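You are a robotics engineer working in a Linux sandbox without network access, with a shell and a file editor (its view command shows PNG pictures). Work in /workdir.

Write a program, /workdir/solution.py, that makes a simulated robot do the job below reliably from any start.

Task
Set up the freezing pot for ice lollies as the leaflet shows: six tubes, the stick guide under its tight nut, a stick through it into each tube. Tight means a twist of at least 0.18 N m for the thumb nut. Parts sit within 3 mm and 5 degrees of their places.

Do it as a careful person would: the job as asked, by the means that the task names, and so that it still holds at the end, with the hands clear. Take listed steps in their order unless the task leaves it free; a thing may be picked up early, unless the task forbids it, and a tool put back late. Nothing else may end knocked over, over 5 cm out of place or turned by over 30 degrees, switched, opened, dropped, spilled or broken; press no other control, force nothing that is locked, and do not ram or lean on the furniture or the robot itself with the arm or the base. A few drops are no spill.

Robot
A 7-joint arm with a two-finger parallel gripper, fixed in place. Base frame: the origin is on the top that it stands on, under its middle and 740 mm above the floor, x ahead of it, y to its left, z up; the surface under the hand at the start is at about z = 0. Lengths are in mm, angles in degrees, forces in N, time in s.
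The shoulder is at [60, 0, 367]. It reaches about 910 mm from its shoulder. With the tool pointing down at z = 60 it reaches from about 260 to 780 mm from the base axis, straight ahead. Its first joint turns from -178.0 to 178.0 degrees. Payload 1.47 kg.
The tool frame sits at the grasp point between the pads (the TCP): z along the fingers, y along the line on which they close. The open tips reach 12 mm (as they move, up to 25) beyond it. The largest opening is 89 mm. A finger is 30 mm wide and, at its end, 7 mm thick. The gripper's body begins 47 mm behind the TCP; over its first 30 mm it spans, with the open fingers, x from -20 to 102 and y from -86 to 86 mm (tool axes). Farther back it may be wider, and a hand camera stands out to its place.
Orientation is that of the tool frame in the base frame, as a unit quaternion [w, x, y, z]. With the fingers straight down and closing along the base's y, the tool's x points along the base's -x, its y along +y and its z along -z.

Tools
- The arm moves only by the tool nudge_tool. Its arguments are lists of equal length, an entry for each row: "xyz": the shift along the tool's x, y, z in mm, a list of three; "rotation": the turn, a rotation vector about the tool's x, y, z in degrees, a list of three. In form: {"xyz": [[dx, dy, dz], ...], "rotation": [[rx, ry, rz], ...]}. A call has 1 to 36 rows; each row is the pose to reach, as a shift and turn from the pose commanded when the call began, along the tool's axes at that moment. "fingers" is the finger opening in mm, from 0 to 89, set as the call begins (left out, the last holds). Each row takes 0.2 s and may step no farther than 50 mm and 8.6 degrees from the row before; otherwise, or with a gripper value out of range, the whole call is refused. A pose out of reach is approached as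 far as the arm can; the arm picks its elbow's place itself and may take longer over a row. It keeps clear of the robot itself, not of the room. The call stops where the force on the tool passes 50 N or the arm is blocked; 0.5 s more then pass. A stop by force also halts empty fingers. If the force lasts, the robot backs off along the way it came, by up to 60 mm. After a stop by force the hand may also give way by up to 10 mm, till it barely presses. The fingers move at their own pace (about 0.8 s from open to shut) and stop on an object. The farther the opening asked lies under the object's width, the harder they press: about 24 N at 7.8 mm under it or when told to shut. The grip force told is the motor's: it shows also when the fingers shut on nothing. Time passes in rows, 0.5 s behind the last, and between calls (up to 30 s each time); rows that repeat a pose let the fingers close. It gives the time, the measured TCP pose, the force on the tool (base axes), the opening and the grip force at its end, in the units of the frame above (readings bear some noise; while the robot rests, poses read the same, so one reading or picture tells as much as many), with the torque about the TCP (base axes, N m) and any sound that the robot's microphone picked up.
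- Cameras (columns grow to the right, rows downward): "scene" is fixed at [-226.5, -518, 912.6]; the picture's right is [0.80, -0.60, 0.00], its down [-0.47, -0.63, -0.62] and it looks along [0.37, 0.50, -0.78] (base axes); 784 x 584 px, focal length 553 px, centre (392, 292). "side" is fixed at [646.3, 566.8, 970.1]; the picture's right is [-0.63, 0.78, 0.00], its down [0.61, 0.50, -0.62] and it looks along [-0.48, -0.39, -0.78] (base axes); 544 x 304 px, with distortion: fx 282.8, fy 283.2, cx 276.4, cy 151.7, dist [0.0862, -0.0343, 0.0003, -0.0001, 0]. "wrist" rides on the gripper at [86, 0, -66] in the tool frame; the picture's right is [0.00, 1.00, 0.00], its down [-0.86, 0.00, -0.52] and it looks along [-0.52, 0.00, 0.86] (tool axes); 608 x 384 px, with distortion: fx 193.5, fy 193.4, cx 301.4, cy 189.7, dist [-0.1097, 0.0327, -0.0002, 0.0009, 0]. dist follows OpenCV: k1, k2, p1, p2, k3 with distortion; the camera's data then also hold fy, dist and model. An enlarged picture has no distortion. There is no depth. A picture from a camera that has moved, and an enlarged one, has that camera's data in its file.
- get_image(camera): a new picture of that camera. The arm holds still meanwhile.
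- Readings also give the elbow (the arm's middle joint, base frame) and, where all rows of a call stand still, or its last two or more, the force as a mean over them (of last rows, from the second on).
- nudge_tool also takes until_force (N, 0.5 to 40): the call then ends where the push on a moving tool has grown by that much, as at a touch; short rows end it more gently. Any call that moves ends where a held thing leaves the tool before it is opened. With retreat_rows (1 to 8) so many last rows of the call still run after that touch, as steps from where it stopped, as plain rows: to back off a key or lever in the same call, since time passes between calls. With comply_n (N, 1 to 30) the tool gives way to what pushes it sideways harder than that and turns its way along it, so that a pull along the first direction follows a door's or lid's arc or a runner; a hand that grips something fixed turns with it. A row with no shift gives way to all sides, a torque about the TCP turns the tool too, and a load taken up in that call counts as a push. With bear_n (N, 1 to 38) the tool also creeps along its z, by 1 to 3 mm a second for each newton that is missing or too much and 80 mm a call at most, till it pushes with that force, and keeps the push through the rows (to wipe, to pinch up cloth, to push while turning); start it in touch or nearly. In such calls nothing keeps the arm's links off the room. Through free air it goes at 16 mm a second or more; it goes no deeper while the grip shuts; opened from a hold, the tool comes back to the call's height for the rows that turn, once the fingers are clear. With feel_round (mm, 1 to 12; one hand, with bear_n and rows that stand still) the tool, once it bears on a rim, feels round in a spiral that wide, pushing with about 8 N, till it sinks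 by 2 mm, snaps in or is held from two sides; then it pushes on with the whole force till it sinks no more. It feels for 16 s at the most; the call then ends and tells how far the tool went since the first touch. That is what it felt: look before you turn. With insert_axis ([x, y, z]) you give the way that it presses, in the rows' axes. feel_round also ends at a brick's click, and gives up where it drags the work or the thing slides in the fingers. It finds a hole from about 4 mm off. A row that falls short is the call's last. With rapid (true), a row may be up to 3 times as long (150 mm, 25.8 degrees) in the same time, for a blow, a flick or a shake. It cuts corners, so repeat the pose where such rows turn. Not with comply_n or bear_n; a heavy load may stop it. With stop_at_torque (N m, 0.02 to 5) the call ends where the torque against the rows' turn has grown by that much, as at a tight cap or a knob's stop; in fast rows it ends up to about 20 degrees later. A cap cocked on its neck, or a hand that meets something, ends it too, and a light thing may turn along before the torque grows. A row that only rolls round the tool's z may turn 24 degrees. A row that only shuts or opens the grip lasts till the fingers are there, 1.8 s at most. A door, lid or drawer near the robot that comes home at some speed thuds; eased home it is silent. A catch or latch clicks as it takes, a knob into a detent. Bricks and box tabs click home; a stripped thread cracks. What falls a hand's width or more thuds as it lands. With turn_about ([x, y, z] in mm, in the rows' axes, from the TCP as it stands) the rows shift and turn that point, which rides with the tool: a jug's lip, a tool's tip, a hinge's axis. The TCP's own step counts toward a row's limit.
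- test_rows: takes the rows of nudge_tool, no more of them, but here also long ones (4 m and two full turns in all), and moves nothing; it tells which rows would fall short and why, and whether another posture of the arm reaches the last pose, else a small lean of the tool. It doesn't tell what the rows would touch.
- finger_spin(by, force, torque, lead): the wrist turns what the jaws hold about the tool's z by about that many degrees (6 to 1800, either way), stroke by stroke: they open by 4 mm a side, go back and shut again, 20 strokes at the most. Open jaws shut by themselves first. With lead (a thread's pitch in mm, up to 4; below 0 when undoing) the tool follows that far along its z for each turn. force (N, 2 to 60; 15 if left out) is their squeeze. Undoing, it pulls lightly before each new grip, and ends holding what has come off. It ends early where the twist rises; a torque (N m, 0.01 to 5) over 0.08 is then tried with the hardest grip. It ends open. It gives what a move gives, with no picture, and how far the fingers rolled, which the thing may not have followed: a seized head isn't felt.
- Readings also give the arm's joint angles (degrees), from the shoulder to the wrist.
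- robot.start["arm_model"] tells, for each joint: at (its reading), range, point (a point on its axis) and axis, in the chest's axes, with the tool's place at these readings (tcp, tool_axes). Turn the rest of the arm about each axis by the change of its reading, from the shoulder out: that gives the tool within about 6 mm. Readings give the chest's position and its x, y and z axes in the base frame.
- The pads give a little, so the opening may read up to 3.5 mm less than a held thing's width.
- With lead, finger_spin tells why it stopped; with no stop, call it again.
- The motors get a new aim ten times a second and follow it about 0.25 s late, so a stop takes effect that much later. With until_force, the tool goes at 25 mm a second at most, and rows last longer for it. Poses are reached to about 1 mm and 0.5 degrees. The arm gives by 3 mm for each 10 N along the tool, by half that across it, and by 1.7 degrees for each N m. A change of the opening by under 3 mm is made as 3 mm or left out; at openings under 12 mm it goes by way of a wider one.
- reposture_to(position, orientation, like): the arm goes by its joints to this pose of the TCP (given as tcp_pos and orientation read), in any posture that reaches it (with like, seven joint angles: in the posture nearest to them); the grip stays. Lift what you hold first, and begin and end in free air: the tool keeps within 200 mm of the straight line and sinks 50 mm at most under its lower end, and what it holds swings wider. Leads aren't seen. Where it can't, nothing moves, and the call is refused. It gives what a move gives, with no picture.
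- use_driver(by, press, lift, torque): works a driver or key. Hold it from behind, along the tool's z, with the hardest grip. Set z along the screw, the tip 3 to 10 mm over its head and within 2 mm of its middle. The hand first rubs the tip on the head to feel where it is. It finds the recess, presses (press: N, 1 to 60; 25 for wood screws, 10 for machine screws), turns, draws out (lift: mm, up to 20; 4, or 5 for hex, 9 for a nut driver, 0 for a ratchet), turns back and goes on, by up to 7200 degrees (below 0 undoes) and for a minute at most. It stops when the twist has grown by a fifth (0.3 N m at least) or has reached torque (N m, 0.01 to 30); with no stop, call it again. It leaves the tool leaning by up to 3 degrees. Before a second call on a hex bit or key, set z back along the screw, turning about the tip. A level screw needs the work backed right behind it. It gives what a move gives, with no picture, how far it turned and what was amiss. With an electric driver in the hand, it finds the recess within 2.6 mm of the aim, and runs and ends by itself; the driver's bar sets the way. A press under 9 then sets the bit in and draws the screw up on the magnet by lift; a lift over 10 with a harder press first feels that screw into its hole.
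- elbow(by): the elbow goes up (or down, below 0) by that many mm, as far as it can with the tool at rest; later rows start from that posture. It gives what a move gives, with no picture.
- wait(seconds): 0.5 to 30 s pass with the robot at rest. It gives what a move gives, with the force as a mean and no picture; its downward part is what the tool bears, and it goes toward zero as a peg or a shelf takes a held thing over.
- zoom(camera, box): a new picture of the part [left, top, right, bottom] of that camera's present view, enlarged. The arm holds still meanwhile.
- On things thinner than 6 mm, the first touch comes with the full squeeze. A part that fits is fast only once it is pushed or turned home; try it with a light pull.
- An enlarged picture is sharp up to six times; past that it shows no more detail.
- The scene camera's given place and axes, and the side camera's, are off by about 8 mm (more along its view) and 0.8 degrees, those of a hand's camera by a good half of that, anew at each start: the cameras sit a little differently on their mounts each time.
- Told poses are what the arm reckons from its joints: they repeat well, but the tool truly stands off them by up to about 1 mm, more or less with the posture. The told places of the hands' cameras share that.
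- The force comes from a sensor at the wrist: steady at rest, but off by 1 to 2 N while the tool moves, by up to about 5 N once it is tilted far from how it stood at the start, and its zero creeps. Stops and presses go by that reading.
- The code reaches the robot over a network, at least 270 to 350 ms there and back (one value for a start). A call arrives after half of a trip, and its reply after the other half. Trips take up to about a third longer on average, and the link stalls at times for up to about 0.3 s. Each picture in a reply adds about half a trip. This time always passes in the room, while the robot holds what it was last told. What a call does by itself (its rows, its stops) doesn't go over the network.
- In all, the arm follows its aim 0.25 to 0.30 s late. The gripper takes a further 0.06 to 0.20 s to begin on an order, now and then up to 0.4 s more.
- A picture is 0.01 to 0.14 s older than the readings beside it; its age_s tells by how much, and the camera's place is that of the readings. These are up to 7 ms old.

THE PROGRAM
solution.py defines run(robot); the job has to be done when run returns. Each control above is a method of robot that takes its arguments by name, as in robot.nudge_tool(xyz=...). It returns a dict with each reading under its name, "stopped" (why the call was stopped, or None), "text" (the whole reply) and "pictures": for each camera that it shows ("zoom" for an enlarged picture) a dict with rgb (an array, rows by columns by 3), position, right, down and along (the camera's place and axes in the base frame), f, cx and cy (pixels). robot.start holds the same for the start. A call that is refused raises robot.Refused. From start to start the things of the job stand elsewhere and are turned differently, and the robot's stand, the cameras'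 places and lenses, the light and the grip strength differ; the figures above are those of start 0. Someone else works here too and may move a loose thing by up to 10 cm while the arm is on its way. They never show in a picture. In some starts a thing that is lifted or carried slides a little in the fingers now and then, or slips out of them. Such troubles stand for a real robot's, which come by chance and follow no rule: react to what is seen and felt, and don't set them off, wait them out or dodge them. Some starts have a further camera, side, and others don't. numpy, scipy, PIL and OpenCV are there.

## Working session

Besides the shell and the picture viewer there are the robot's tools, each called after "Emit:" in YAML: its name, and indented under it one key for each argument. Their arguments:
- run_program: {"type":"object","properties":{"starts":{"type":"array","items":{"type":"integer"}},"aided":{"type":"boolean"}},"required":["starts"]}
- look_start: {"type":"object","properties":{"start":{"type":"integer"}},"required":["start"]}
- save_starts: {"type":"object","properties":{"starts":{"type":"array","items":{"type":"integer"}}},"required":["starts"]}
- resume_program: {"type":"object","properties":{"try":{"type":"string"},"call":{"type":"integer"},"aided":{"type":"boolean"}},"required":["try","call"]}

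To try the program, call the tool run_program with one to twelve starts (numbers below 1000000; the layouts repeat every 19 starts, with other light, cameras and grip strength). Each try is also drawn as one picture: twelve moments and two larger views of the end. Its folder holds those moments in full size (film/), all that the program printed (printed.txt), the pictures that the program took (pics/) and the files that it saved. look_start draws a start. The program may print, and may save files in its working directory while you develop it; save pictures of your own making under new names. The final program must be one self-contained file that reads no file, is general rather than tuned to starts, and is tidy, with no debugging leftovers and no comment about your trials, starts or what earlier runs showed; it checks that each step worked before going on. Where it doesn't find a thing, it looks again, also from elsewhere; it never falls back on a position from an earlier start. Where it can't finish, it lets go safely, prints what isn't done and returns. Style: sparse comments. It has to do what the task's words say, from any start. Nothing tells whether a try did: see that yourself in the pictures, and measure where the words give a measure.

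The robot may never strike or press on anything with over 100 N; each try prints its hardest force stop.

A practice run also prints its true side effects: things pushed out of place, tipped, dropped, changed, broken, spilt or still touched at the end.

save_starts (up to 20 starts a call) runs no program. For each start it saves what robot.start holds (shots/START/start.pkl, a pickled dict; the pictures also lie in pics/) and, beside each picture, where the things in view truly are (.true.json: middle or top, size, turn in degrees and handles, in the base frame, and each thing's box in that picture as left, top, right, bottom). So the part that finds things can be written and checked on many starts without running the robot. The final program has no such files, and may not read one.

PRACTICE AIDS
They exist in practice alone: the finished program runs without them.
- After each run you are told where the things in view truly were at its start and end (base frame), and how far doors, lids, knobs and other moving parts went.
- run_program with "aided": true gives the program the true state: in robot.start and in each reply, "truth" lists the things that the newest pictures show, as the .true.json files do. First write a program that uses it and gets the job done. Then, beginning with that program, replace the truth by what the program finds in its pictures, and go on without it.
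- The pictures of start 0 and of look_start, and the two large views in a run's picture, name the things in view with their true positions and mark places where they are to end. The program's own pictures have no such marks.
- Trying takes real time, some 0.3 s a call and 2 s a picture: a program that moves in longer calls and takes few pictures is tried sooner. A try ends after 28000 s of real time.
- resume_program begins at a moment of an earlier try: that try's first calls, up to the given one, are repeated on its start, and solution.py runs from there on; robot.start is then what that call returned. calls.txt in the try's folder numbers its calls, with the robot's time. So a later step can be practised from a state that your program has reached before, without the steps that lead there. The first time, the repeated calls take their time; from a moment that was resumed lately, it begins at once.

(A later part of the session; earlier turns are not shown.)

View /tmp/a.png

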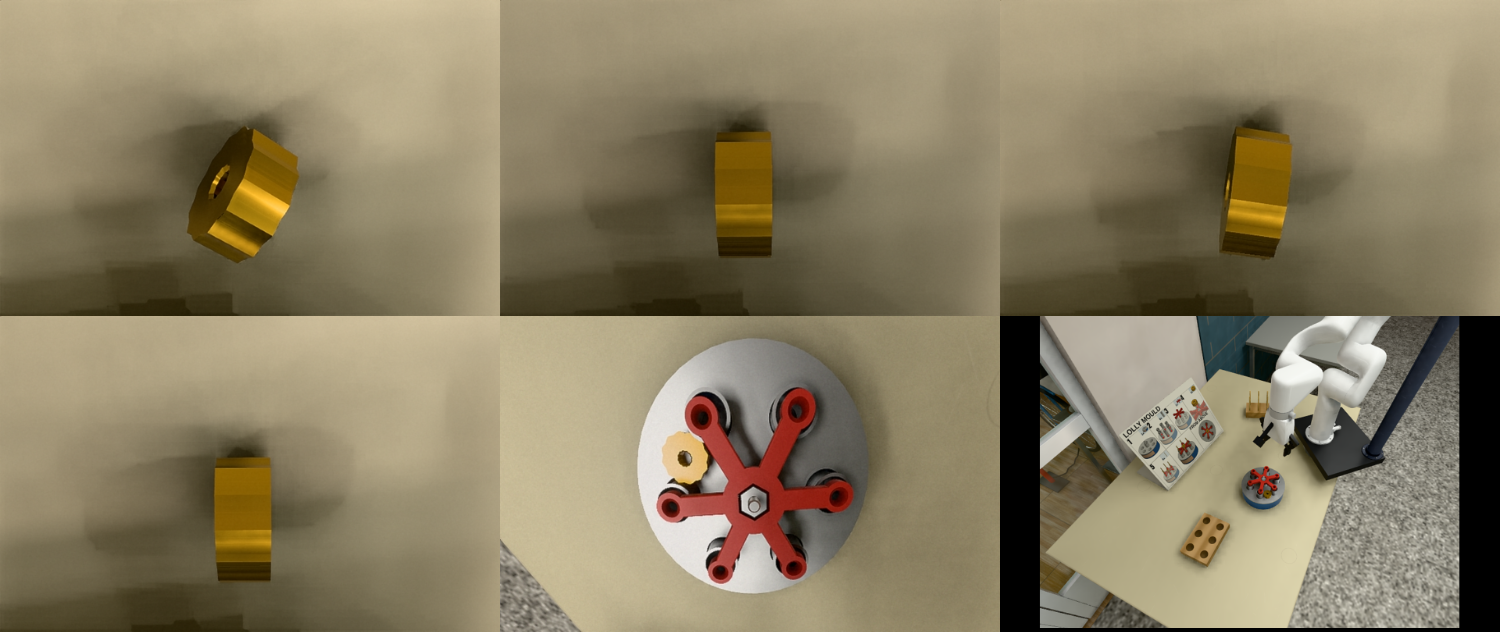

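```bash
cd /workdir && ls && wc -l src/*.py && cat src/a_geo.py && cat src/f_steps.py
```

```text
__pycache__
base.py
build.sh
cal.pkl
cal.py
cal2.pkl
col.py
collect1.py
dev
ed.py
exp1.py
geo.py
geo2.py
kin.py
lg.sh
lib.py
mock.py
mont.py
pics
runs
shots
show.py
sil.py
sm.sh
solution.py
src
start0
summ.py
t1.py
t10.py
t11.py
t12.py
t13.py
t14.py
t15.py
t16.py
t17.py
t18.py
t19.py
t2.py
t20.py
t21.py
t22.py
t23.py
t24.py
t25.py
t26.py
t27.py
t28.py
t29.py
t3.py
t30.py
t31.py
t32.py
t33.py
t34.py
t35.py
t36.py
t37.py
t38.py
t4.py
t5.py
t6.py
t7.py
t8.py
t9.py
vis.py
   83 src/a_geo.py
  210 src/b_view.py
  234 src/c_fit.py
  253 src/d_arm.py
   92 src/d_plan.py
  273 src/e_job.py
  398 src/f_steps.py
   41 src/z_debug.py
 1584 total
"""Sets up the freezing pot: six tubes, the stick guide, its nut and six sticks.

Lengths are in mm and angles in degrees. A pose is [x, y, z, yaw, tilt, roll]; at zero the tool
points down with its camera toward +x, and a positive tilt raises the camera.
"""
from collections import Counter
from dataclasses import dataclass
from functools import cached_property
from itertools import cycle, product

import cv2
import numpy as np
from scipy import ndimage
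from scipy.optimize import least_squares
from scipy.spatial.transform import Rotation

AXIS = np.array([60., 0.])
SHOULDER_Z, UPPER_ARM, FOREARM, WRIST_OFFSET, HAND_LENGTH = 367, 297.7, 351.2, 76, 247
FOLD, TIGHT_FOLD = 180.3, 186  # past the first, the arm makes up by swinging its elbow aside
MAST, MAST_ROOM = np.array([-122., 170.]), 103  # how near the elbow may come to the robot's mast
FLIP = np.diag([1., -1., -1.])
UP = np.array([0., 0., 1.])

RING, POT_RADIUS, HOLE_RADIUS, POT_TOP, STUD_TOP = 56, 90, 14.7, 58, 112
HEIGHT = dict(tube=76, guide=12, nut=14, stick=120)
SEAT = dict(tube=8, guide=85.5, nut=105, stick=12)
PITCH, NUT_GRIP_Z = 1.25, 127
TIGHT, TIGHT_ENOUGH = .27, .22  # N m
SLOTS = list(product((-22, 22), (-45, 0, 45)))
CARRY_Z, SURVEY_Z = 150, 350
# Radius, tilt and azimuth of the wide views; the first two show how far the table reaches.
OVERVIEW = (350, 12, 24), (350, 12, -24), (350, 12, -72), (470, 42, -72), (470, 42, -24), (470, 42, 24), (470, 42, 72), (350, 12, 72)
WORKSPACE = (420, 0), (560, 860)
TABLE_DEPTH = 900
LEAFLET_LEAN = np.tan(np.radians(30))


class Trouble(Exception):
    """A step did not go as planned."""


def unit(angle):
    a = np.radians(angle)
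    return np.stack([np.cos(a), np.sin(a)], -1)


def normalised(v):
    return v / np.linalg.norm(v, axis=-1, keepdims=True).clip(1e-6)


def wrap(angle, period=360):
    return (angle + period / 2) % period - period / 2


def bearing(v):
    return np.degrees(np.arctan2(v[1], v[0]))


def polar(p):
    d = np.asarray(p)[:2] - AXIS
    return bearing(d), np.hypot(*d)


def ramp(x, low, high):
    return np.clip((x - low) / (high - low), 0, 1)


def pose(xy, z, yaw, tilt=0):
    return np.array([xy[0], xy[1], z, yaw, tilt, 0], float)


def moved(q, shift):
    return np.r_[q[:3] + shift, q[3:]]


def frame(q):
    return Rotation.from_euler('ZYX', [q[3], -q[4], q[5]], degrees=True).as_matrix() @ FLIP


def local(points, xy, yaw):
    """Table coordinates along and across a thing that stands at xy, turned by yaw."""
    d = np.asarray(points)[..., :2] - xy
    return d @ unit(yaw), d @ unit(yaw + 90)


class Job(Worker):
    """Handles the parts, step by step."""

    def plan(self, thing, options=grasps):
        """The best grasp of the first group that has a possible one, or None."""
        boxes = self.boxes(thing)

        def rate(grasp):
            q = grasp.pose
            score = merit(q, GRIPS[grasp.grip][0], boxes)
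            failures = sum(np.linalg.norm(q[:2] - old[:2]) < 20 and abs(wrap(q[3] - old[3])) < 35 for old in self.tried)
            return None if score is None else score - abs(wrap(q[3] - self.arm.at[3])) / 90 - 6 * failures

        return next((grasp for group in options(thing) for grasp in ranked(group, rate)), None)

    def hover(self, thing, options):
        """Goes over a thing and measures it until the best grasp lies right below; gives that grasp."""
        arm, grasp = self.arm, self.plan(thing, options)
        for _ in range(3):
            if not grasp:
                break
            if arm.width > GRIPS[grasp.grip][0] + 3:
                arm.grip(GRIPS[grasp.grip][0])
            self.travel(moved(grasp.pose, HOVER * UP))
            self.tried.append(grasp.pose)
            self.look_at(thing)
            self.tried.pop()
            if thing not in self.things:
                return None
            grasp = self.plan(thing, options)
            if grasp:
                change = moved(grasp.pose, HOVER * UP) - arm.at
                if np.linalg.norm(change[:3]) < 20 and abs(wrap(change[3:])).max() < 12:
                    return grasp
        raise Trouble(f'the hand cannot get at the {thing.kind}')

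    def pick(self, thing, options=grasps):
        arm, grasp = self.arm, self.hover(thing, options)
        if not grasp:
            return None
        wide, width, depth = GRIPS[grasp.grip]
        self.tried.append(grasp.pose)
        arm.move(moved(grasp.pose, HOVER * UP), fingers=wide)
        above = moved(grasp.pose, (depth + 22) * UP)
        arm.move(above, 10)
        goal = arm.corrected(above) - above + grasp.pose
        if thing.kind == 'fallen stick':  # so thin that the fingertips have to be on the table
            arm.feel(moved(goal, -4 * UP), 2.5, 1.5)
        else:
            arm.feel(goal, 6, 5)
        if arm.at[2] > grasp.pose[2] + 3:
            raise Trouble(f'the fingers met something on the way to the {thing.kind}')
        arm.grip(0)
        if abs(arm.width - width) > 2.5:
            arm.grip(wide)
            raise Trouble(f'the fingers missed the {thing.kind}')
        self.tried.pop()
        self.things.remove(thing)
        self.hold = grasp.hold
        self.hold.foot += (grasp.pose[2] - arm.at[2]) * UP @ frame(grasp.pose)
        self.in_block -= thing.kind == 'stick'
        arm.move(moved(arm.aim, HOVER * UP), 15)
        return grasp

    def let_go(self):
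        arm = self.arm
        arm.grip(min(89, arm.width + 13))
        self.hold = None
        arm.move(moved(arm.aim, HOVER * UP), 20)

    def best_yaw(self, hold, xy, z, yaws, fold=FOLD):
        """The tool's yaw that leaves most room for setting a part down at this place, or None."""
        boxes = self.boxes()

        def rate(yaw):
            score = merit(hold.tool_pose(xy, z, yaw), min(89, hold.width + 13), boxes, max(HOVER, CARRY_Z - z), fold)
            return None if score is None else score - abs(wrap(yaw - self.arm.at[3])) / 180

        return next(iter(ranked(yaws, rate)), None)

    def place_of(self, hole):
        return self.pot.xy if hole is None else self.holes()[hole]

    def distance_of(self, hole):
        return polar(self.place_of(hole))[1]

    def way_in(self, hold):
        """A free hole (None for the post) and the tool's yaw for fitting a part held this way, or None."""
        taken = dict(tube=self.tubes, stick=self.sticks).get(hold.kind)
        yaws = polar(self.pot.xy)[0] + np.arange(-160, 161, 20)
        if hold.kind == 'guide':
            yaws = self.pot.yaw - hold.turn + np.arange(6) * 60
        for hole in [None] if taken is None else sorted(set(range(6)) - taken, key=self.distance_of):
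            yaw = self.best_yaw(hold, self.place_of(hole), SEAT[hold.kind], yaws, TIGHT_FOLD if hole is None else FOLD)
            if yaw is not None:
                return hole, yaw
        return None

    def fitting_grasps(self, thing):
        """The groups of grasps from which a part can be fitted, first those for the cramped holes near the stand."""
        def rate(group):
            hold = group[0].hold
            way = group[0].grip != 'eye' and not (thing.kind == 'nut' and hold.tilt) and self.way_in(hold)
            return -self.distance_of(way[0]) if way else None

        return ranked(grasps(thing), rate)

    def free_spots(self, radius):
        """Clear places on the table that the hand reaches well, the roomiest first."""
        boxes = self.boxes()
        places = [AXIS + r * unit(azimuth) for r in range(300, 560, 30) for azimuth in range(-100, 101, 4)]

        def rate(xy):
            free = min(clearance(np.array([[*xy, 0, radius]]), boxes), self.inside_table(xy) - radius)
            return None if free < 20 else min(free, 110) - np.linalg.norm(xy - self.arm.at[:2]) / 30

        return ranked(places, rate)

    def put_down(self, suits=lambda thing: True):
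        """Sets what is held on a clear place, a lying part in line with the arm; gives it as a thing."""
        hold, arm = self.hold, self.arm
        for xy in self.free_spots(CLOSE_LOOKS[hold.kind][1]):
            turns = np.array([0, 180]) - hold.turn if hold.kind.startswith('fallen') else np.arange(-120, 121, 30)
            yaw = self.best_yaw(hold, xy, 0, polar(xy)[0] + turns)
            if yaw is not None and suits(Thing(hold.kind, xy, yaw + hold.turn)):
                break
        else:
            raise Trouble(f'there is no room to put the {hold.kind} down')
        self.travel(hold.tool_pose(xy, HOVER, yaw))
        arm.move(hold.tool_pose(xy, 20, yaw), 10)
        arm.feel(hold.tool_pose(xy, -4, yaw), 3, 2)
        self.things.append(Thing(hold.kind, xy, yaw + hold.turn))
        self.let_go()
        return self.things[-1]

    def lay_stick_down(self):
        """Leans a held stick over as far as the hand can and lets it go with its foot on the table."""
        hold, arm, boxes = self.hold, self.arm, self.boxes()
        for xy, tilt in product(self.free_spots(70)[:30], (65, 50) if hold.tilt < 30 else (0,)):
            azimuth = polar(xy)[0]
            leaning = Hold('stick', hold.foot, tilt)
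            foot = xy + 60 * unit(azimuth) * np.sign(tilt - hold.tilt)
            if merit(leaning.tool_pose(foot, 3, azimuth), 20, boxes) is not None:
                self.travel(leaning.tool_pose(foot, HOVER + 60, azimuth))
                arm.move(leaning.tool_pose(foot, 30, azimuth), 10)
                arm.feel(leaning.tool_pose(foot, 0, azimuth), 2, 2)
                return self.let_go()
        raise Trouble('there is no room to lay the stick down')

    def open_end(self, tube):
        """The heading of a lying tube's open end, which is the darker one when looked into."""
        light = {}
        for heading in tube.yaw, tube.yaw + 180:
            end = np.r_[tube.point(38 * np.cos(np.radians(heading - tube.yaw)), 0), 13]
            for turn in 0, 45, -45, 90, -90:
                q = pose(end[:2] + 120 * unit(heading) - 86 * unit(heading + turn), 130, heading + turn)
                joints = posture(q)
                if joints is not None and min(room(joints, self.arm.width, self.boxes())) > 15:
                    self.travel(q)
                    view = self.zoom_on(tube.xy, 55, 0, 26)
                    disc = end + grid((0, 0), 5, 1) @ np.array([[*unit(heading + 90), 0], UP])
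                    light[heading] = min(np.mean(view.sample(view.colour, disc + np.r_[shift * unit(heading), 0])[..., 2])
                                         for shift in range(-6, 7, 2))
                    break
        log('ends', light)
        if len(light) < 2 or not np.ptp(list(light.values())) > .4:
            raise Trouble('the open end of a lying tube cannot be made out')
        return min(light, key=light.get)

    def raise_up(self, thing):
        """Takes a lying tube or stick so that it hangs upright from the fingers."""
        def options(laid):
            return (group for group in raising_grasps(laid) if group[0].hold.tilt in tilts)

        def can_be_raised(laid):
            return all(self.plan(Thing(laid.kind, laid.xy, laid.yaw + turn), options) for turn in (0, 180))

        self.pick(thing)
        holds = [grasp.hold for grasp, in raising_grasps(Thing(self.hold.kind, thing.xy))]
        tilts = {hold.tilt for hold in holds if hold.kind == 'tube' or self.way_in(hold)}
        thing = self.put_down(can_be_raised)
        if thing.kind == 'fallen tube':
            self.look_at(thing)
            thing.yaw = self.open_end(thing)
        self.pick(thing, options)

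    def take(self, kind):
        """Gets a part into the fingers in a way that lets it be fitted, by way of the table if need be."""
        def first(kind, options):
            nearest = sorted(self.all_of(kind), key=lambda thing: np.linalg.norm(thing.xy - self.pot.xy))
            return next((thing for thing in nearest if self.plan(thing, options)), None)

        if not self.fitting_grasps(Thing(kind, self.pot.xy)):
            raise Trouble(f'the hand cannot bring a {kind} to its place')
        for _ in range(8):
            if kind == 'stick' and (thing := first('fallen stick', grasps)):
                self.raise_up(thing)
            elif thing := first('propped ' + kind, grasps):
                self.raise_up(thing)
                self.put_down()
            elif thing := first(kind, self.fitting_grasps):
                self.pick(thing, self.fitting_grasps)
            elif kind != 'stick' and (thing := first(kind, grasps)):
                self.pick(thing)
                self.put_down()
            elif thing := first('fallen ' + kind, grasps):
                self.raise_up(thing)
                self.put_down()
            if self.hold:
                return
            if not thing:
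                break
        self.phantoms += self.all_of(kind, 'fallen ' + kind)
        raise Trouble(f'no {kind} was found that the hand can get at')

    def insert(self, kind, entry):
        """Takes a part and lowers it past the entry height to its seat in the pot; gives the hole."""
        self.take(kind)
        arm, hold, seat = self.arm, self.hold, SEAT[kind]

        def choose():
            way = self.way_in(hold)
            if not way:
                raise Trouble(f'the {kind} cannot be brought to its place')
            return way

        def gap():
            return (arm.at[:3] + frame(arm.at) @ hold.foot)[2] - seat

        for _ in range(3):
            hole, yaw = choose()
            for _ in range(2):
                self.look_at_pot(yaw)
                hole, yaw = choose()
                if abs(wrap(yaw - arm.at[3])) < 15:
                    break
            xy = self.place_of(hole)
            self.travel(hold.tool_pose(xy, CARRY_Z, yaw))
            log(self.zoom_on(xy, 30, entry - 15, entry + 60).wide)
            above = hold.tool_pose(xy, entry + 20, yaw)
            arm.move(above, 10)
            goal = hold.tool_pose(xy, seat - 5, yaw) + arm.corrected(above) - above
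            touched = arm.feel(goal, 3.5, 1.5 if entry - seat < 30 else 4)
            log('insert', kind, hole, xy, round(gap(), 1), touched)
            if gap() > min(10, (entry - seat) / 3):
                arm.search()
                log('searched', round(gap(), 1))
            if touched and gap() < min(20, (entry - seat) / 2):
                self.let_go()
                return hole
            arm.move(moved(arm.aim, (CARRY_Z - seat - gap()) * UP), 20)
        raise Trouble(f'the {kind} does not go into its place')

    def fit_tube(self):
        hole = self.insert('tube', SEAT['tube'] + HEIGHT['tube'])
        self.look_at_pot(self.arm.at[3])
        if hole not in self.tubes:
            raise Trouble('a tube is not in its hole')

    def fit_guide(self):
        self.insert('guide', STUD_TOP)
        self.look_at_pot(self.arm.at[3])
        if not self.guide_on:
            raise Trouble('the guide is not on the post')

    def fit_nut(self):
        self.insert('nut', STUD_TOP)
        self.nut_on, self.tight = True, False
        self.look_at_pot(self.arm.at[3])
        if not self.nut_on:
            raise Trouble('the nut is not on the stud')

    def fit_stick(self):
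        hole = self.insert('stick', STUD_TOP)
        self.look_at_pot(self.arm.at[3])
        if hole not in self.sticks:
            raise Trouble('a stick is not in its tube')

    def turn(self, angle, step, **options):
        """Turns the hand clockwise, going down with the thread; tells whether the torque stopped it."""
        arm, count = self.arm, int(abs(angle) / step) + 1
        change = np.array([0, 0, -PITCH * max(angle, 0) / 360, -angle, 0, 0])
        stopped = arm.rows([arm.aim + change * (i + 1) / count for i in range(count)], **options)
        if stopped and 'torque' not in stopped:
            raise Trouble(stopped)
        return bool(stopped)

    def turning_range(self):
        """The yaw at which a stroke on the nut begins, and how far it may go."""
        boxes, azimuth = self.boxes(), polar(self.pot.xy)[0]
        for stroke, middle in product((160, 100, 40), (0, 20, -20, 40, -40, 60, -60, 90, -90, 120, -120)):
            yaws = azimuth + middle + np.arange(stroke / 2, -stroke / 2 - 21, -20)
            if all(merit(pose(self.pot.xy, NUT_GRIP_Z, yaw), 46, boxes, 50, TIGHT_FOLD) is not None for yaw in yaws):
                return yaws[0], stroke
        raise Trouble('there is no room to turn the nut')

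    def wring(self, zero):
        """Turns on in small steps until the twist is enough; gives the most that it came to."""
        twists = [0]
        while len(twists) < 16 and max(twists) < TIGHT:
            self.turn(1.4, 1.5)
            twists.append(self.arm.reply['wrist_torque'][2] - zero)
        return max(twists)

    def nut_is_down(self):
        """Feels the height of the nut with the shut fingers."""
        arm, level = self.arm, STUD_TOP + fingertips(0)
        arm.grip(0)
        arm.move(pose(self.pot.xy, level + 14, arm.aim[3]), 10)
        arm.feel(pose(self.pot.xy, level - 4, arm.aim[3]), 3, 2)
        height = arm.at[2] - level
        log('nut height', height)
        arm.move(moved(arm.aim, 50 * UP), 20)
        return height < 2.5

    def tighten_nut(self):
        arm = self.arm
        first, stroke = self.turning_range()
        self.travel(pose(self.pot.xy, NUT_GRIP_Z + 50, first))
        arm.grip(46)
        if arm.feel(pose(self.pot.xy, NUT_GRIP_Z, first), 6, 5):
            raise Trouble('the fingers met something on the way to the nut')
        twists = []
        for _ in range(3400 // stroke):
            zero = arm.reply['wrist_torque'][2]
            arm.grip(0)
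            if abs(arm.width - GRIPS['nut'][1]) > 2.5:
                raise Trouble('the fingers missed the nut')
            twists.append(self.wring(zero) if self.turn(stroke, 8, stop_at_torque=.12) else 0)
            arm.grip(46)
            # A weak grip may slide round before the full twist is reached.
            tight = twists[-1] >= TIGHT or sum(twist > TIGHT_ENOUGH for twist in twists) > 2
            if tight:
                break
            arm.move(pose(self.pot.xy, NUT_GRIP_Z, arm.aim[3]))
            self.turn(-((first - arm.aim[3]) % 360), 20)
        log('tight', twists)
        arm.move(moved(arm.aim, 40 * UP), 20)
        self.tight = tight and self.nut_is_down()
        self.look_at_pot(arm.at[3])
        if not self.tight:
            raise Trouble('the nut does not tighten')

    def left_to_do(self):
        steps = [(6 - len(self.tubes), self.fit_tube, 'put a tube into the pot'),
                 (not self.guide_on, self.fit_guide, 'put the stick guide on'),
                 (not self.nut_on, self.fit_nut, 'put the nut on'),
                 (not self.tight, self.tighten_nut, 'tighten the nut'),
                 (6 - len(self.sticks), self.fit_stick, 'put a stick in')]
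        return [(step, words) for count, step, words in steps for _ in range(count)]

    def back_off(self):
        """Gets the hand empty and clear of the work."""
        arm = self.arm
        if 'left the tool' in (arm.reply['stopped'] or '') or arm.width < 3:
            self.hold = None
        if not self.hold:
            arm.grip(min(89, arm.width + 13))
        arm.rows(arm.line(moved(arm.aim, np.clip(260 - arm.aim[2], 0, 120) * UP), 20))
        if self.hold:
            self.lay_stick_down() if self.hold.kind == 'stick' else self.put_down()

    def work(self):
        """Does the steps in order; after a trouble it backs off and looks the table over again."""
        fewest, troubles = len(self.left_to_do()), 0
        while troubles < 10:
            try:
                self.back_off()
                self.survey()
                while self.left_to_do():
                    self.left_to_do()[0][0]()
                    if len(self.left_to_do()) < fewest:
                        fewest, troubles = len(self.left_to_do()), 0
                return
            except Exception as trouble:
                print('Trouble:', trouble)
                log(__import__('traceback').format_exc() * (not isinstance(trouble, Trouble)))
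                troubles += 1

    def leave(self):
        for _ in range(3):
            try:
                return self.back_off()
            except (Trouble, self.robot.Refused) as trouble:
                print('Trouble:', trouble)
        self.arm.feel(moved(self.arm.aim, -self.arm.aim[2] * UP), 3)
        self.arm.grip(89)
        self.arm.rows(self.arm.line(moved(self.arm.aim, HOVER * UP), 20))


def run(robot):
    job = Job(robot)
    job.work()
    job.leave()
    undone = Counter(words for _, words in job.left_to_do())
    print('Not done: ' + ', '.join(f'{words} ({count}x)' for words, count in undone.items()) if undone else 'Done.')
```

```bash
cd /workdir && cat src/e_job.py && cat src/d_plan.py
```

```text
class Worker:
    """Looks at the table and moves about over it without touching anything."""

    def __init__(self, robot):
        self.robot, self.arm, self.camera = robot, Arm(robot), Camera()
        picture, axes = robot.start['pictures']['wrist'], frame(self.arm.at)
        self.lens = ((picture['position'] - self.arm.at[:3]) @ axes,
                     np.array([picture[key] for key in ('right', 'down', 'along')]) @ axes)
        self.table, self.fixtures = np.zeros((1, 2), np.float32), [STAND]
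        self.things, self.pot, self.hold, self.calibrated = [], None, None, False
        self.tubes, self.sticks, self.guide_on, self.nut_on, self.tight = set(), set(), False, False, False
        self.pot_yaw, self.in_block, self.phantoms, self.tried = 0, 6, [], []
        self.turns = cycle((0, 22, -11, 11))

    def boxes(self, *without):
        boxes = [box for thing in self.fixtures + self.things if thing not in without for box in solids(thing)]
        if self.pot:
            boxes += solids(self.pot, SOLIDS['pot'] + [(*RING * SIXFOLD[k], 0, 0, 14, 84) for k in self.tubes]
                            + [(*RING * SIXFOLD[k], 0, 0, 4, 132) for k in self.sticks]
                            + [(0, 0, 0, 0, 66, 98)] * self.guide_on + [(0, 0, 0, 0, 17, 112)] * self.nut_on)
        return np.array(boxes, float)

    def travel(self, q, lowest=None):
        """Goes to a pose in free air by the lowest way that is clear."""
        arm, goal, boxes = self.arm, posture(q, TIGHT_FOLD), np.vstack([self.boxes(), (0, 0, 0, 0, 0, 2000, 30)])
        if goal is None:
            raise Trouble('a pose is out of reach')

        def gap(joints):
            return min(room(joints, arm.width, boxes, self.hold))

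        def raised(q, z, inner):
            azimuth, radius = polar(q)
            if q[2] > z - 15 and radius > inner:
                return []
            easy = np.clip(radius, max(inner, 310), 600)
            ways = (max(radius, inner), *q[3:5]), (easy, *q[3:5]), (easy, q[3], 0), (450, azimuth, 0)
            postures = (posture(pose(AXIS + r * unit(azimuth), max(z, q[2]), yaw, tilt)) for r, yaw, tilt in ways)
            return [next(joints for joints in postures if joints is not None)]

        if lowest is None:
            near = np.linalg.norm(q[:2] - arm.at[:2]) < 150
            lowest = min(q[2], arm.at[2]) if near else CARRY_Z + (self.hold.foot[2] if self.hold else 25)
        need, best, widest = min(20, gap(arm.joints) - 1, gap(goal) - 1), None, 2
        for z, inner in product(np.arange(lowest, 480, 30), (0, 330)):
            route = [arm.joints, *raised(arm.at, z, inner), *raised(q, z, inner), goal]
            least = min(gap(a + (b - a) * f) for a, b in zip(route, route[1:]) for f in np.linspace(0, 1, 16))
            if least > widest + .5 or least > need:
                best, widest = route, least
            if least > need:
                break
        if not best:
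            raise Trouble('there is no clear way')
        for joints in best[1:]:
            arm.swing(joints)

    def picture(self):
        return View(self.robot.get_image(camera='wrist')['pictures']['wrist'], self.camera, self.arm.width > 85)

    def zoom(self, points):
        """An enlarged picture that takes in these points."""
        axes = frame(self.arm.at)
        lens = View({**self.robot.start['pictures']['wrist'], 'position': self.arm.at[:3] + axes @ self.lens[0],
                     **dict(zip(('right', 'down', 'along'), self.lens[1] @ axes.T))}, self.camera)
        pixels, size = lens.project(points), np.array(lens.rgb.shape[1::-1])
        low, high = (pixels.min(0) - 6).clip(0, size - 40), (pixels.max(0) + 6).clip(40, size)
        box = [int(v) for v in (*low, *np.maximum(high, low + 30))]
        return View(self.robot.zoom(camera='wrist', box=box)['pictures']['zoom'], self.camera)

    def zoom_on(self, xy, radius, *heights):
        return self.zoom(np.vstack([circle(np.r_[xy, z], radius)[0] for z in heights]))

    def all_of(self, *kinds):
        return [thing for thing in self.things if thing.kind in kinds]

    def inside_table(self, xy):
        return cv2.pointPolygonTest(self.table, tuple(xy), True)

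    def overview(self):
        """Wide pictures of the whole table from above everything on it, from other places than last time."""
        def clear_of_walls(q):
            return abs(q[3]) < 25 or self.inside_table(q[:2]) > 70 and min(room(posture(q), 89, self.boxes())) > 30

        self.arm.grip(89)
        side, turn, views = np.copysign(1, polar(self.arm.at)[0]), next(self.turns), []
        for radius, tilt, azimuth in OVERVIEW:
            stances = (pose(AXIS + radius * unit(a), SURVEY_Z, a, tilt) for a in np.linspace(side * azimuth + turn, 0, 13))
            self.travel(next(filter(clear_of_walls, stances)), SURVEY_Z)
            views.append(self.picture())
            learn_colours(self.camera, views)
            self.table = table_outline(views, .6)
        return views

    def views_round(self, xy, radius, height, stances):
        """Enlarged pictures of a place, from each stance (turn, height, way back from it) that can be taken."""
        views = []
        for turn, z, back in stances:
            yaw = polar(xy)[0] + turn
            for q in pose(xy - back * unit(yaw), z, yaw), pose(xy - back * unit(yaw), 310, yaw):
                joints = posture(q)
                if joints is not None and min(room(joints, self.arm.width, self.boxes())) > 20:
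                    self.travel(q)
                    views.append(self.zoom_on(xy, radius, height))
                    break
        return views

    def note(self, kind, views, count=1):
        """Adds up to so many things of a kind to those known; tells how many were not found."""
        for _, xy, yaw in match(kind, views, *WORKSPACE, boxes=self.boxes()) if count else ():
            on_table = kind == 'leaflet' or self.inside_table(xy) > 12
            phantom = any(kind == other.kind and np.linalg.norm(xy - other.xy) < 10 for other in self.phantoms)
            if count and on_table and not phantom and clearance(np.array([[*xy, 0, 0]]), self.boxes()) > 4:
                self.things.append(Thing(kind, xy, yaw))
                count -= 1
        return count

    def note_propped(self, views, count):
        """Adds up to so many tubes that lie against or on other things; tells how many were not found."""
        for tube in propped_tubes(views, self.boxes(*self.fixtures, *self.all_of('leaflet'))) if count else ():
            if count and all(np.linalg.norm(tube[:2] - other.xy) > 22 for other in self.all_of('fallen tube', 'propped tube')):
                close = self.views_round(tube[:2], 60, tube[2], [(turn, 240, -35) for turn in (-120, -40, 40, 120)])
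                score, tube = fit_propped(close, tube) if len(close) > 1 else (0, tube)
                log('propped', round(score, 2), tube, len(close))
                if score > .55:
                    self.things.append(Thing('propped tube', tube[:2], tube[3], tube[2], tube[4]))
                    count -= 1
        return count

    def find_pot(self, views, centre, half, step=None):
        """Takes the pot's rough place from the views; tells whether it was seen."""
        boxes = [box for leaflet in self.all_of('leaflet') for box in solids(leaflet)]
        kinds = ['pot'] + ['filled pot', 'covered pot'] * self.calibrated
        found = [(*hit, kind) for kind in kinds for hit in match(kind, views, centre, half, step, boxes)]
        if found:
            _, xy, yaw, kind = max(found, key=lambda hit: hit[0])
            self.pot_yaw += wrap(yaw - self.pot_yaw, 60)
            self.pot, self.guide_on = Thing('pot', xy, self.pot_yaw), kind == 'covered pot'
        return bool(found)

    def survey(self):
        """Finds everything on the table, looking again from elsewhere while something is missing."""
        views = []
        for again in False, True:
            views += self.overview()
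            learn_colours(self.camera, views)
            self.table, self.things, self.pot = table_outline(views, .7), [], None
            if not self.note('leaflet', views):
                self.fixtures = [STAND, wall_behind(self.things[0], self.table)]
                log('wall', self.fixtures[1])
            if not (self.things or again) or not self.find_pot(views, *WORKSPACE):
                continue
            if not self.calibrated:
                self.calibrate()
            for leaflet in self.things:
                for _, leaflet.xy, leaflet.yaw in match('leaflet', views, leaflet.xy, 25, 5):
                    break
            self.look_at_pot()
            self.note('tube block', views)
            missing = self.note('stick block', views)
            missing += self.note('guide', views, not self.guide_on) + self.note('nut', views, not self.nut_on)
            lost = self.note('fallen tube', views, self.note('tube', views, 6 - len(self.tubes)))
            missing += self.note('fallen stick', views, max(0, 6 - len(self.sticks) - self.in_block))
            for block in self.all_of('stick block'):
                self.things += [Thing('stick', block.point(*slot)) for slot in SLOTS]
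            missing += self.note_propped(views, lost) if again else lost
            if not missing:
                return
        self.phantoms = []
        if not self.pot:
            raise Trouble('the pot was not found')

    def calibrate(self):
        """Finds how the camera really sits on the hand from several views of the empty pot."""
        views, sightings = [], []
        stances = (-110, 310, 100), (-70, 190, 50), (0, 310, 40), (70, 190, 90), (110, 310, 30)
        for view in self.views_round(self.pot.xy, POT_RADIUS + 20, POT_TOP, stances):
            for _, *rough in match('pot', [view], self.pot.xy, 24, 2)[:1]:
                views.append(view)
                sightings.append(fit_standing(view, pot_outline, *rough)[:2])
        if len(views) < 3:
            raise Trouble('the pot was not seen from enough sides')
        self.pot.xy, self.pot.yaw, self.calibrated = fit_mount(self.camera, views, sightings)
        if not self.calibrated:
            self.camera.mount = np.zeros(6)
            raise Trouble('the views of the pot do not agree')

    def pot_views(self, yaws):
        """Poses with the camera over the pot and what is held above it."""
        hold = self.hold or Hold('', np.zeros(3), 0)
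        for part, yaw in product((1, .5, 0), yaws):
            q = hold.tool_pose(self.pot.xy, max(CARRY_Z, 220 - hold.foot[2]), yaw)
            eye = q[:3] + frame(q) @ self.lens[0]
            ahead = (eye[2] - 70) * np.tan(np.radians(8 - min(0, hold.tilt)))
            q[:2] += part * (self.pot.xy + ahead * unit(yaw) - eye[:2])
            joints = posture(q)
            if joints is not None and min(room(joints, self.arm.width, self.boxes(), self.hold)) > 8:
                yield q

    def look_at_pot(self, yaw=None):
        """Measures where the pot stands and what is in it, from elsewhere if one view is not enough."""
        for attempt in range(4):
            yaws = [yaw] * (yaw is not None) + [polar(self.pot.xy)[0] + turn for turn in (0, 60, -60, 120, -120)]
            q = next(self.pot_views(np.roll(yaws, -max(0, attempt - 1))), None)
            if q is None:
                break
            self.travel(q)
            view = self.zoom_on(self.pot.xy, POT_RADIUS + 18, POT_TOP, 84)
            if self.find_pot([view], self.pot.xy, 12, 2) and (self.read_guide if self.guide_on else self.read_holes)(view):
                return
            self.find_pot([self.picture()], self.pot.xy, 130)
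        raise Trouble('the pot cannot be made out')

    def holes(self):
        return self.pot.xy + RING * unit(self.pot.yaw + np.arange(6) * 60)

    def read_guide(self, view):
        pot = self.pot
        pot.xy, pot.yaw, met = fit_standing(view, guide_outline, pot.xy, pot.yaw, SEAT['guide'])
        brass = share(view, 'brass', circle(np.r_[pot.xy, 114], 11)[0])
        hub = share(view, 'red', circle(np.r_[pot.xy, 97.5], 14.5)[0])
        canes = [share(view, 'cane', np.array([[*xy, z] for z in range(104, 122)])) for xy in self.holes()]
        log('covered', pot, round(met, 2), round(brass, 2), round(hub, 2), np.round(canes, 2))
        if met > .5:
            self.nut_on = brass > .4 or (self.nut_on and hub < .6)
            self.sticks = {k for k in range(6) if canes[k] > .5}
        return met > .5

    def read_holes(self, view):
        pot, filled, empty = self.pot, set(), set()
        pot.xy = fit_standing(view, lambda eye: pot_outline(eye, ()), pot.xy, pot.yaw)[0]
        for _ in range(2):
            for k, xy in enumerate(self.holes()):
                blue = share(view, 'blue', np.vstack([circle(np.r_[xy, POT_TOP], r)[0] for r in (4, 7, 10, 12)]))
                if blue > .2 and fit_standing(view, hole_outline, xy, 0)[2] > .8:
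                    empty.add(k)
                elif blue < .2 and fit_standing(view, tube_outline, xy, 0, SEAT['tube'])[2] > .8:
                    filled.add(k)
            pot.xy, pot.yaw, met = fit_standing(view, lambda eye: pot_outline(eye, empty, filled), pot.xy, pot.yaw)
        log('pot', pot, round(met, 2), filled, empty)
        if met > .5:
            self.tubes = (self.tubes | filled) - empty
        return met > .5

    def look_at(self, thing):
        """Measures a loose thing from close by."""
        if thing.kind == 'propped tube':
            return
        seen = self.all_of('stick block')[0] if thing.kind == 'stick' else thing
        outline, radius, height = CLOSE_LOOKS[seen.kind]
        view = self.zoom_on(seen.xy, radius + 22, 0, height)
        found = match(seen.kind, [view], seen.xy, 16, 1 if radius < 70 else 2)
        if not found:
            self.phantoms.append(seen)
            raise Trouble(f'the {seen.kind} is no longer there')
        score, xy, yaw = found[0]
        xy, yaw, met = fit_standing(view, outline, xy, yaw) if outline else fit_lying(view, seen.kind, xy, yaw)
        log('close', seen, '->', xy, round(yaw, 1), round(score, 2), round(met, 2))
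        if met < .4:
            raise Trouble(f'the {seen.kind} cannot be made out')
        period = TEMPLATES[seen.kind][1]
        seen.xy, seen.yaw = xy, seen.yaw + (wrap(yaw - seen.yaw, period) if period else 0)
        if thing.kind == 'stick':
            self.read_block(view, seen)

    def read_block(self, view, block):
        for stick in self.all_of('stick'):
            stick.xy = min((block.point(*slot) for slot in SLOTS), key=lambda xy: np.linalg.norm(xy - stick.xy))
            dark = share(view, 'dark', circle(np.r_[stick.xy, 38], 1.2)[0])
            if dark > .9:
                self.things.remove(stick)
        self.in_block = len(self.all_of('stick'))


# For each grip: the opening to come with, the width held, how deep the pads reach below the point taken.
GRIPS = {'tube': (44, 25.7, 20), 'fallen tube': (48, 25.7, 10.5), 'nut': (50, 32.3, 12), 'guide': (89, 76.8, 10.3),
         'eye': (36, 18.7, 10), 'stick': (20, 5.9, 26), 'fallen stick': (28, 5.9, 2.2),
         'tube ends': (89, 76, 10)}
TILTS = (0, 10, -10, 20, -20, 30, -30, 45)
# The hand's turn and tilt on a lying part, and its tilt when that part is upright.
RAISINGS = (180, 50, -40), (0, -25, 65), (180, 60, -30), (180, 65, -25)
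HOVER = 100


@dataclass
class Grasp:
    pose: np.ndarray
    hold: Hold
    grip: str


def grasp_at(thing, grip, point, yaw, tilt, foot_z=0):
    """The grasp that has this point of a thing in the middle of the pads' part that meets it."""
    _, width, depth = GRIPS[grip]
    sine, cosine = abs(np.sin(np.radians(tilt))), np.cos(np.radians(tilt))
    span = min(32, depth / max(sine, 1e-6))
    inside = [(span / 2 - 16) * np.sign(tilt), 0, fingertips(width) - (depth - span * sine / 2) / cosine]
    q = pose(point, point[2], yaw, tilt)
    q = moved(q, -frame(q) @ inside)
    foot = np.r_[thing.xy, foot_z]
    return Grasp(q, Hold(thing.kind, (foot - q[:3]) @ frame(q), tilt, thing.yaw - yaw, width), grip)


def skewed_grasp(thing, along, skew, turn, tilt):
    """A grasp of a lying part, which swings into line with the pads as they close."""
    point, heading = thing.point(along, 0), thing.yaw + skew
    aligned = Thing(thing.kind, point - along * unit(heading), heading)
    return grasp_at(aligned, thing.kind, np.r_[point, GRIPS[thing.kind][1] / 2], heading + turn, tilt)


def propped_grasps(tube, tilt):
    """Grasps across a tube that lies against or on something, and end to end if it lies level."""
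    rise, run = np.sin(np.radians(tube.slope)), np.cos(np.radians(tube.slope))
    lowest = tube.z - 38 * abs(rise) - 13 * run
    ways = [('fallen tube', np.r_[tube.point(along * run, 0), tube.z + along * rise], 0) for along in range(-24, 25, 8)]
    if abs(tube.slope) < 9:
        ways += [('tube ends', np.r_[tube.point(0, aside), tube.z], 90) for aside in (0, 6, -6)]
    for (grip, point, across), turn in product(ways, (0, 180)):
        yield grasp_at(Thing('fallen tube', tube.xy, tube.yaw), grip, point, tube.yaw + across + turn, tilt, lowest)


def grasps(thing):
    """Groups of grasps, the plainest first."""
    for tilt in TILTS:
        if thing.kind == 'guide':
            yaws = thing.yaw + np.arange(6) * 60
            if tilt == 0:
                yield [grasp_at(thing, 'guide', np.r_[thing.xy, 12], yaw, 0) for yaw in yaws]
            yield [grasp_at(thing, 'eye', np.r_[thing.xy + RING * unit(yaw), 12], yaw + turn, tilt)
                   for yaw in yaws for turn in (0, 180)]
        elif thing.kind == 'propped tube':
            yield list(propped_grasps(thing, tilt))
        elif thing.kind.startswith('fallen'):
            for alongs, skews in ((0,), (0,)), ((0, -18, 18), (0, -10, 10, -20, 20)):
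                yield [skewed_grasp(thing, *choice, tilt) for choice in product(alongs, skews, (0, 180))]
        else:
            foot_z = 8 if thing.kind == 'stick' else 0
            point = np.r_[thing.xy, foot_z + HEIGHT[thing.kind]]
            yield [grasp_at(thing, thing.kind, point, yaw, tilt, foot_z) for yaw in range(0, 360, 10)]


def raising_grasps(thing):
    """Grasps near the forward end of a lying tube, or either end of a stick, from which tilting the hand stands it up."""
    kind, width = thing.kind.split()[1], GRIPS[thing.kind][1]
    for (turn, tilt, upright), end in product(RAISINGS, (0, 180) if kind == 'stick' else (0,)):
        point, foot = (np.r_[thing.xy + along * unit(thing.yaw + end), width / 2] for along in (HEIGHT[kind] / 2 - 17, -HEIGHT[kind] / 2))
        q = grasp_at(thing, thing.kind, point, thing.yaw + end + turn, tilt).pose
        yield [Grasp(q, Hold(kind, (foot - q[:3]) @ frame(q), upright, 0, width), thing.kind)]


def merit(q, width, boxes, rise=HOVER, fold=FOLD):
    """How well the hand can go straight down to a pose: None if it cannot, else more is better."""
    joints, above = posture(q, fold), posture(moved(q, rise * UP), fold)
    if joints is None or above is None or np.abs(joints - above).max() > 70:
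        return None
    fingers, body = room(joints, width, boxes)
    if fingers < 2 or body < 5:
        return None
    return min(fingers, 12) + min(body, 36) / 3 - (abs(joints[4]) + abs(joints[6])) / 60 - ramp(above[3], 170, 179)


def ranked(options, rate):
    rated = [(rate(option), option) for option in options]
    return [option for score, option in sorted(rated, key=lambda r: -(r[0] or 0)) if score is not None]
```

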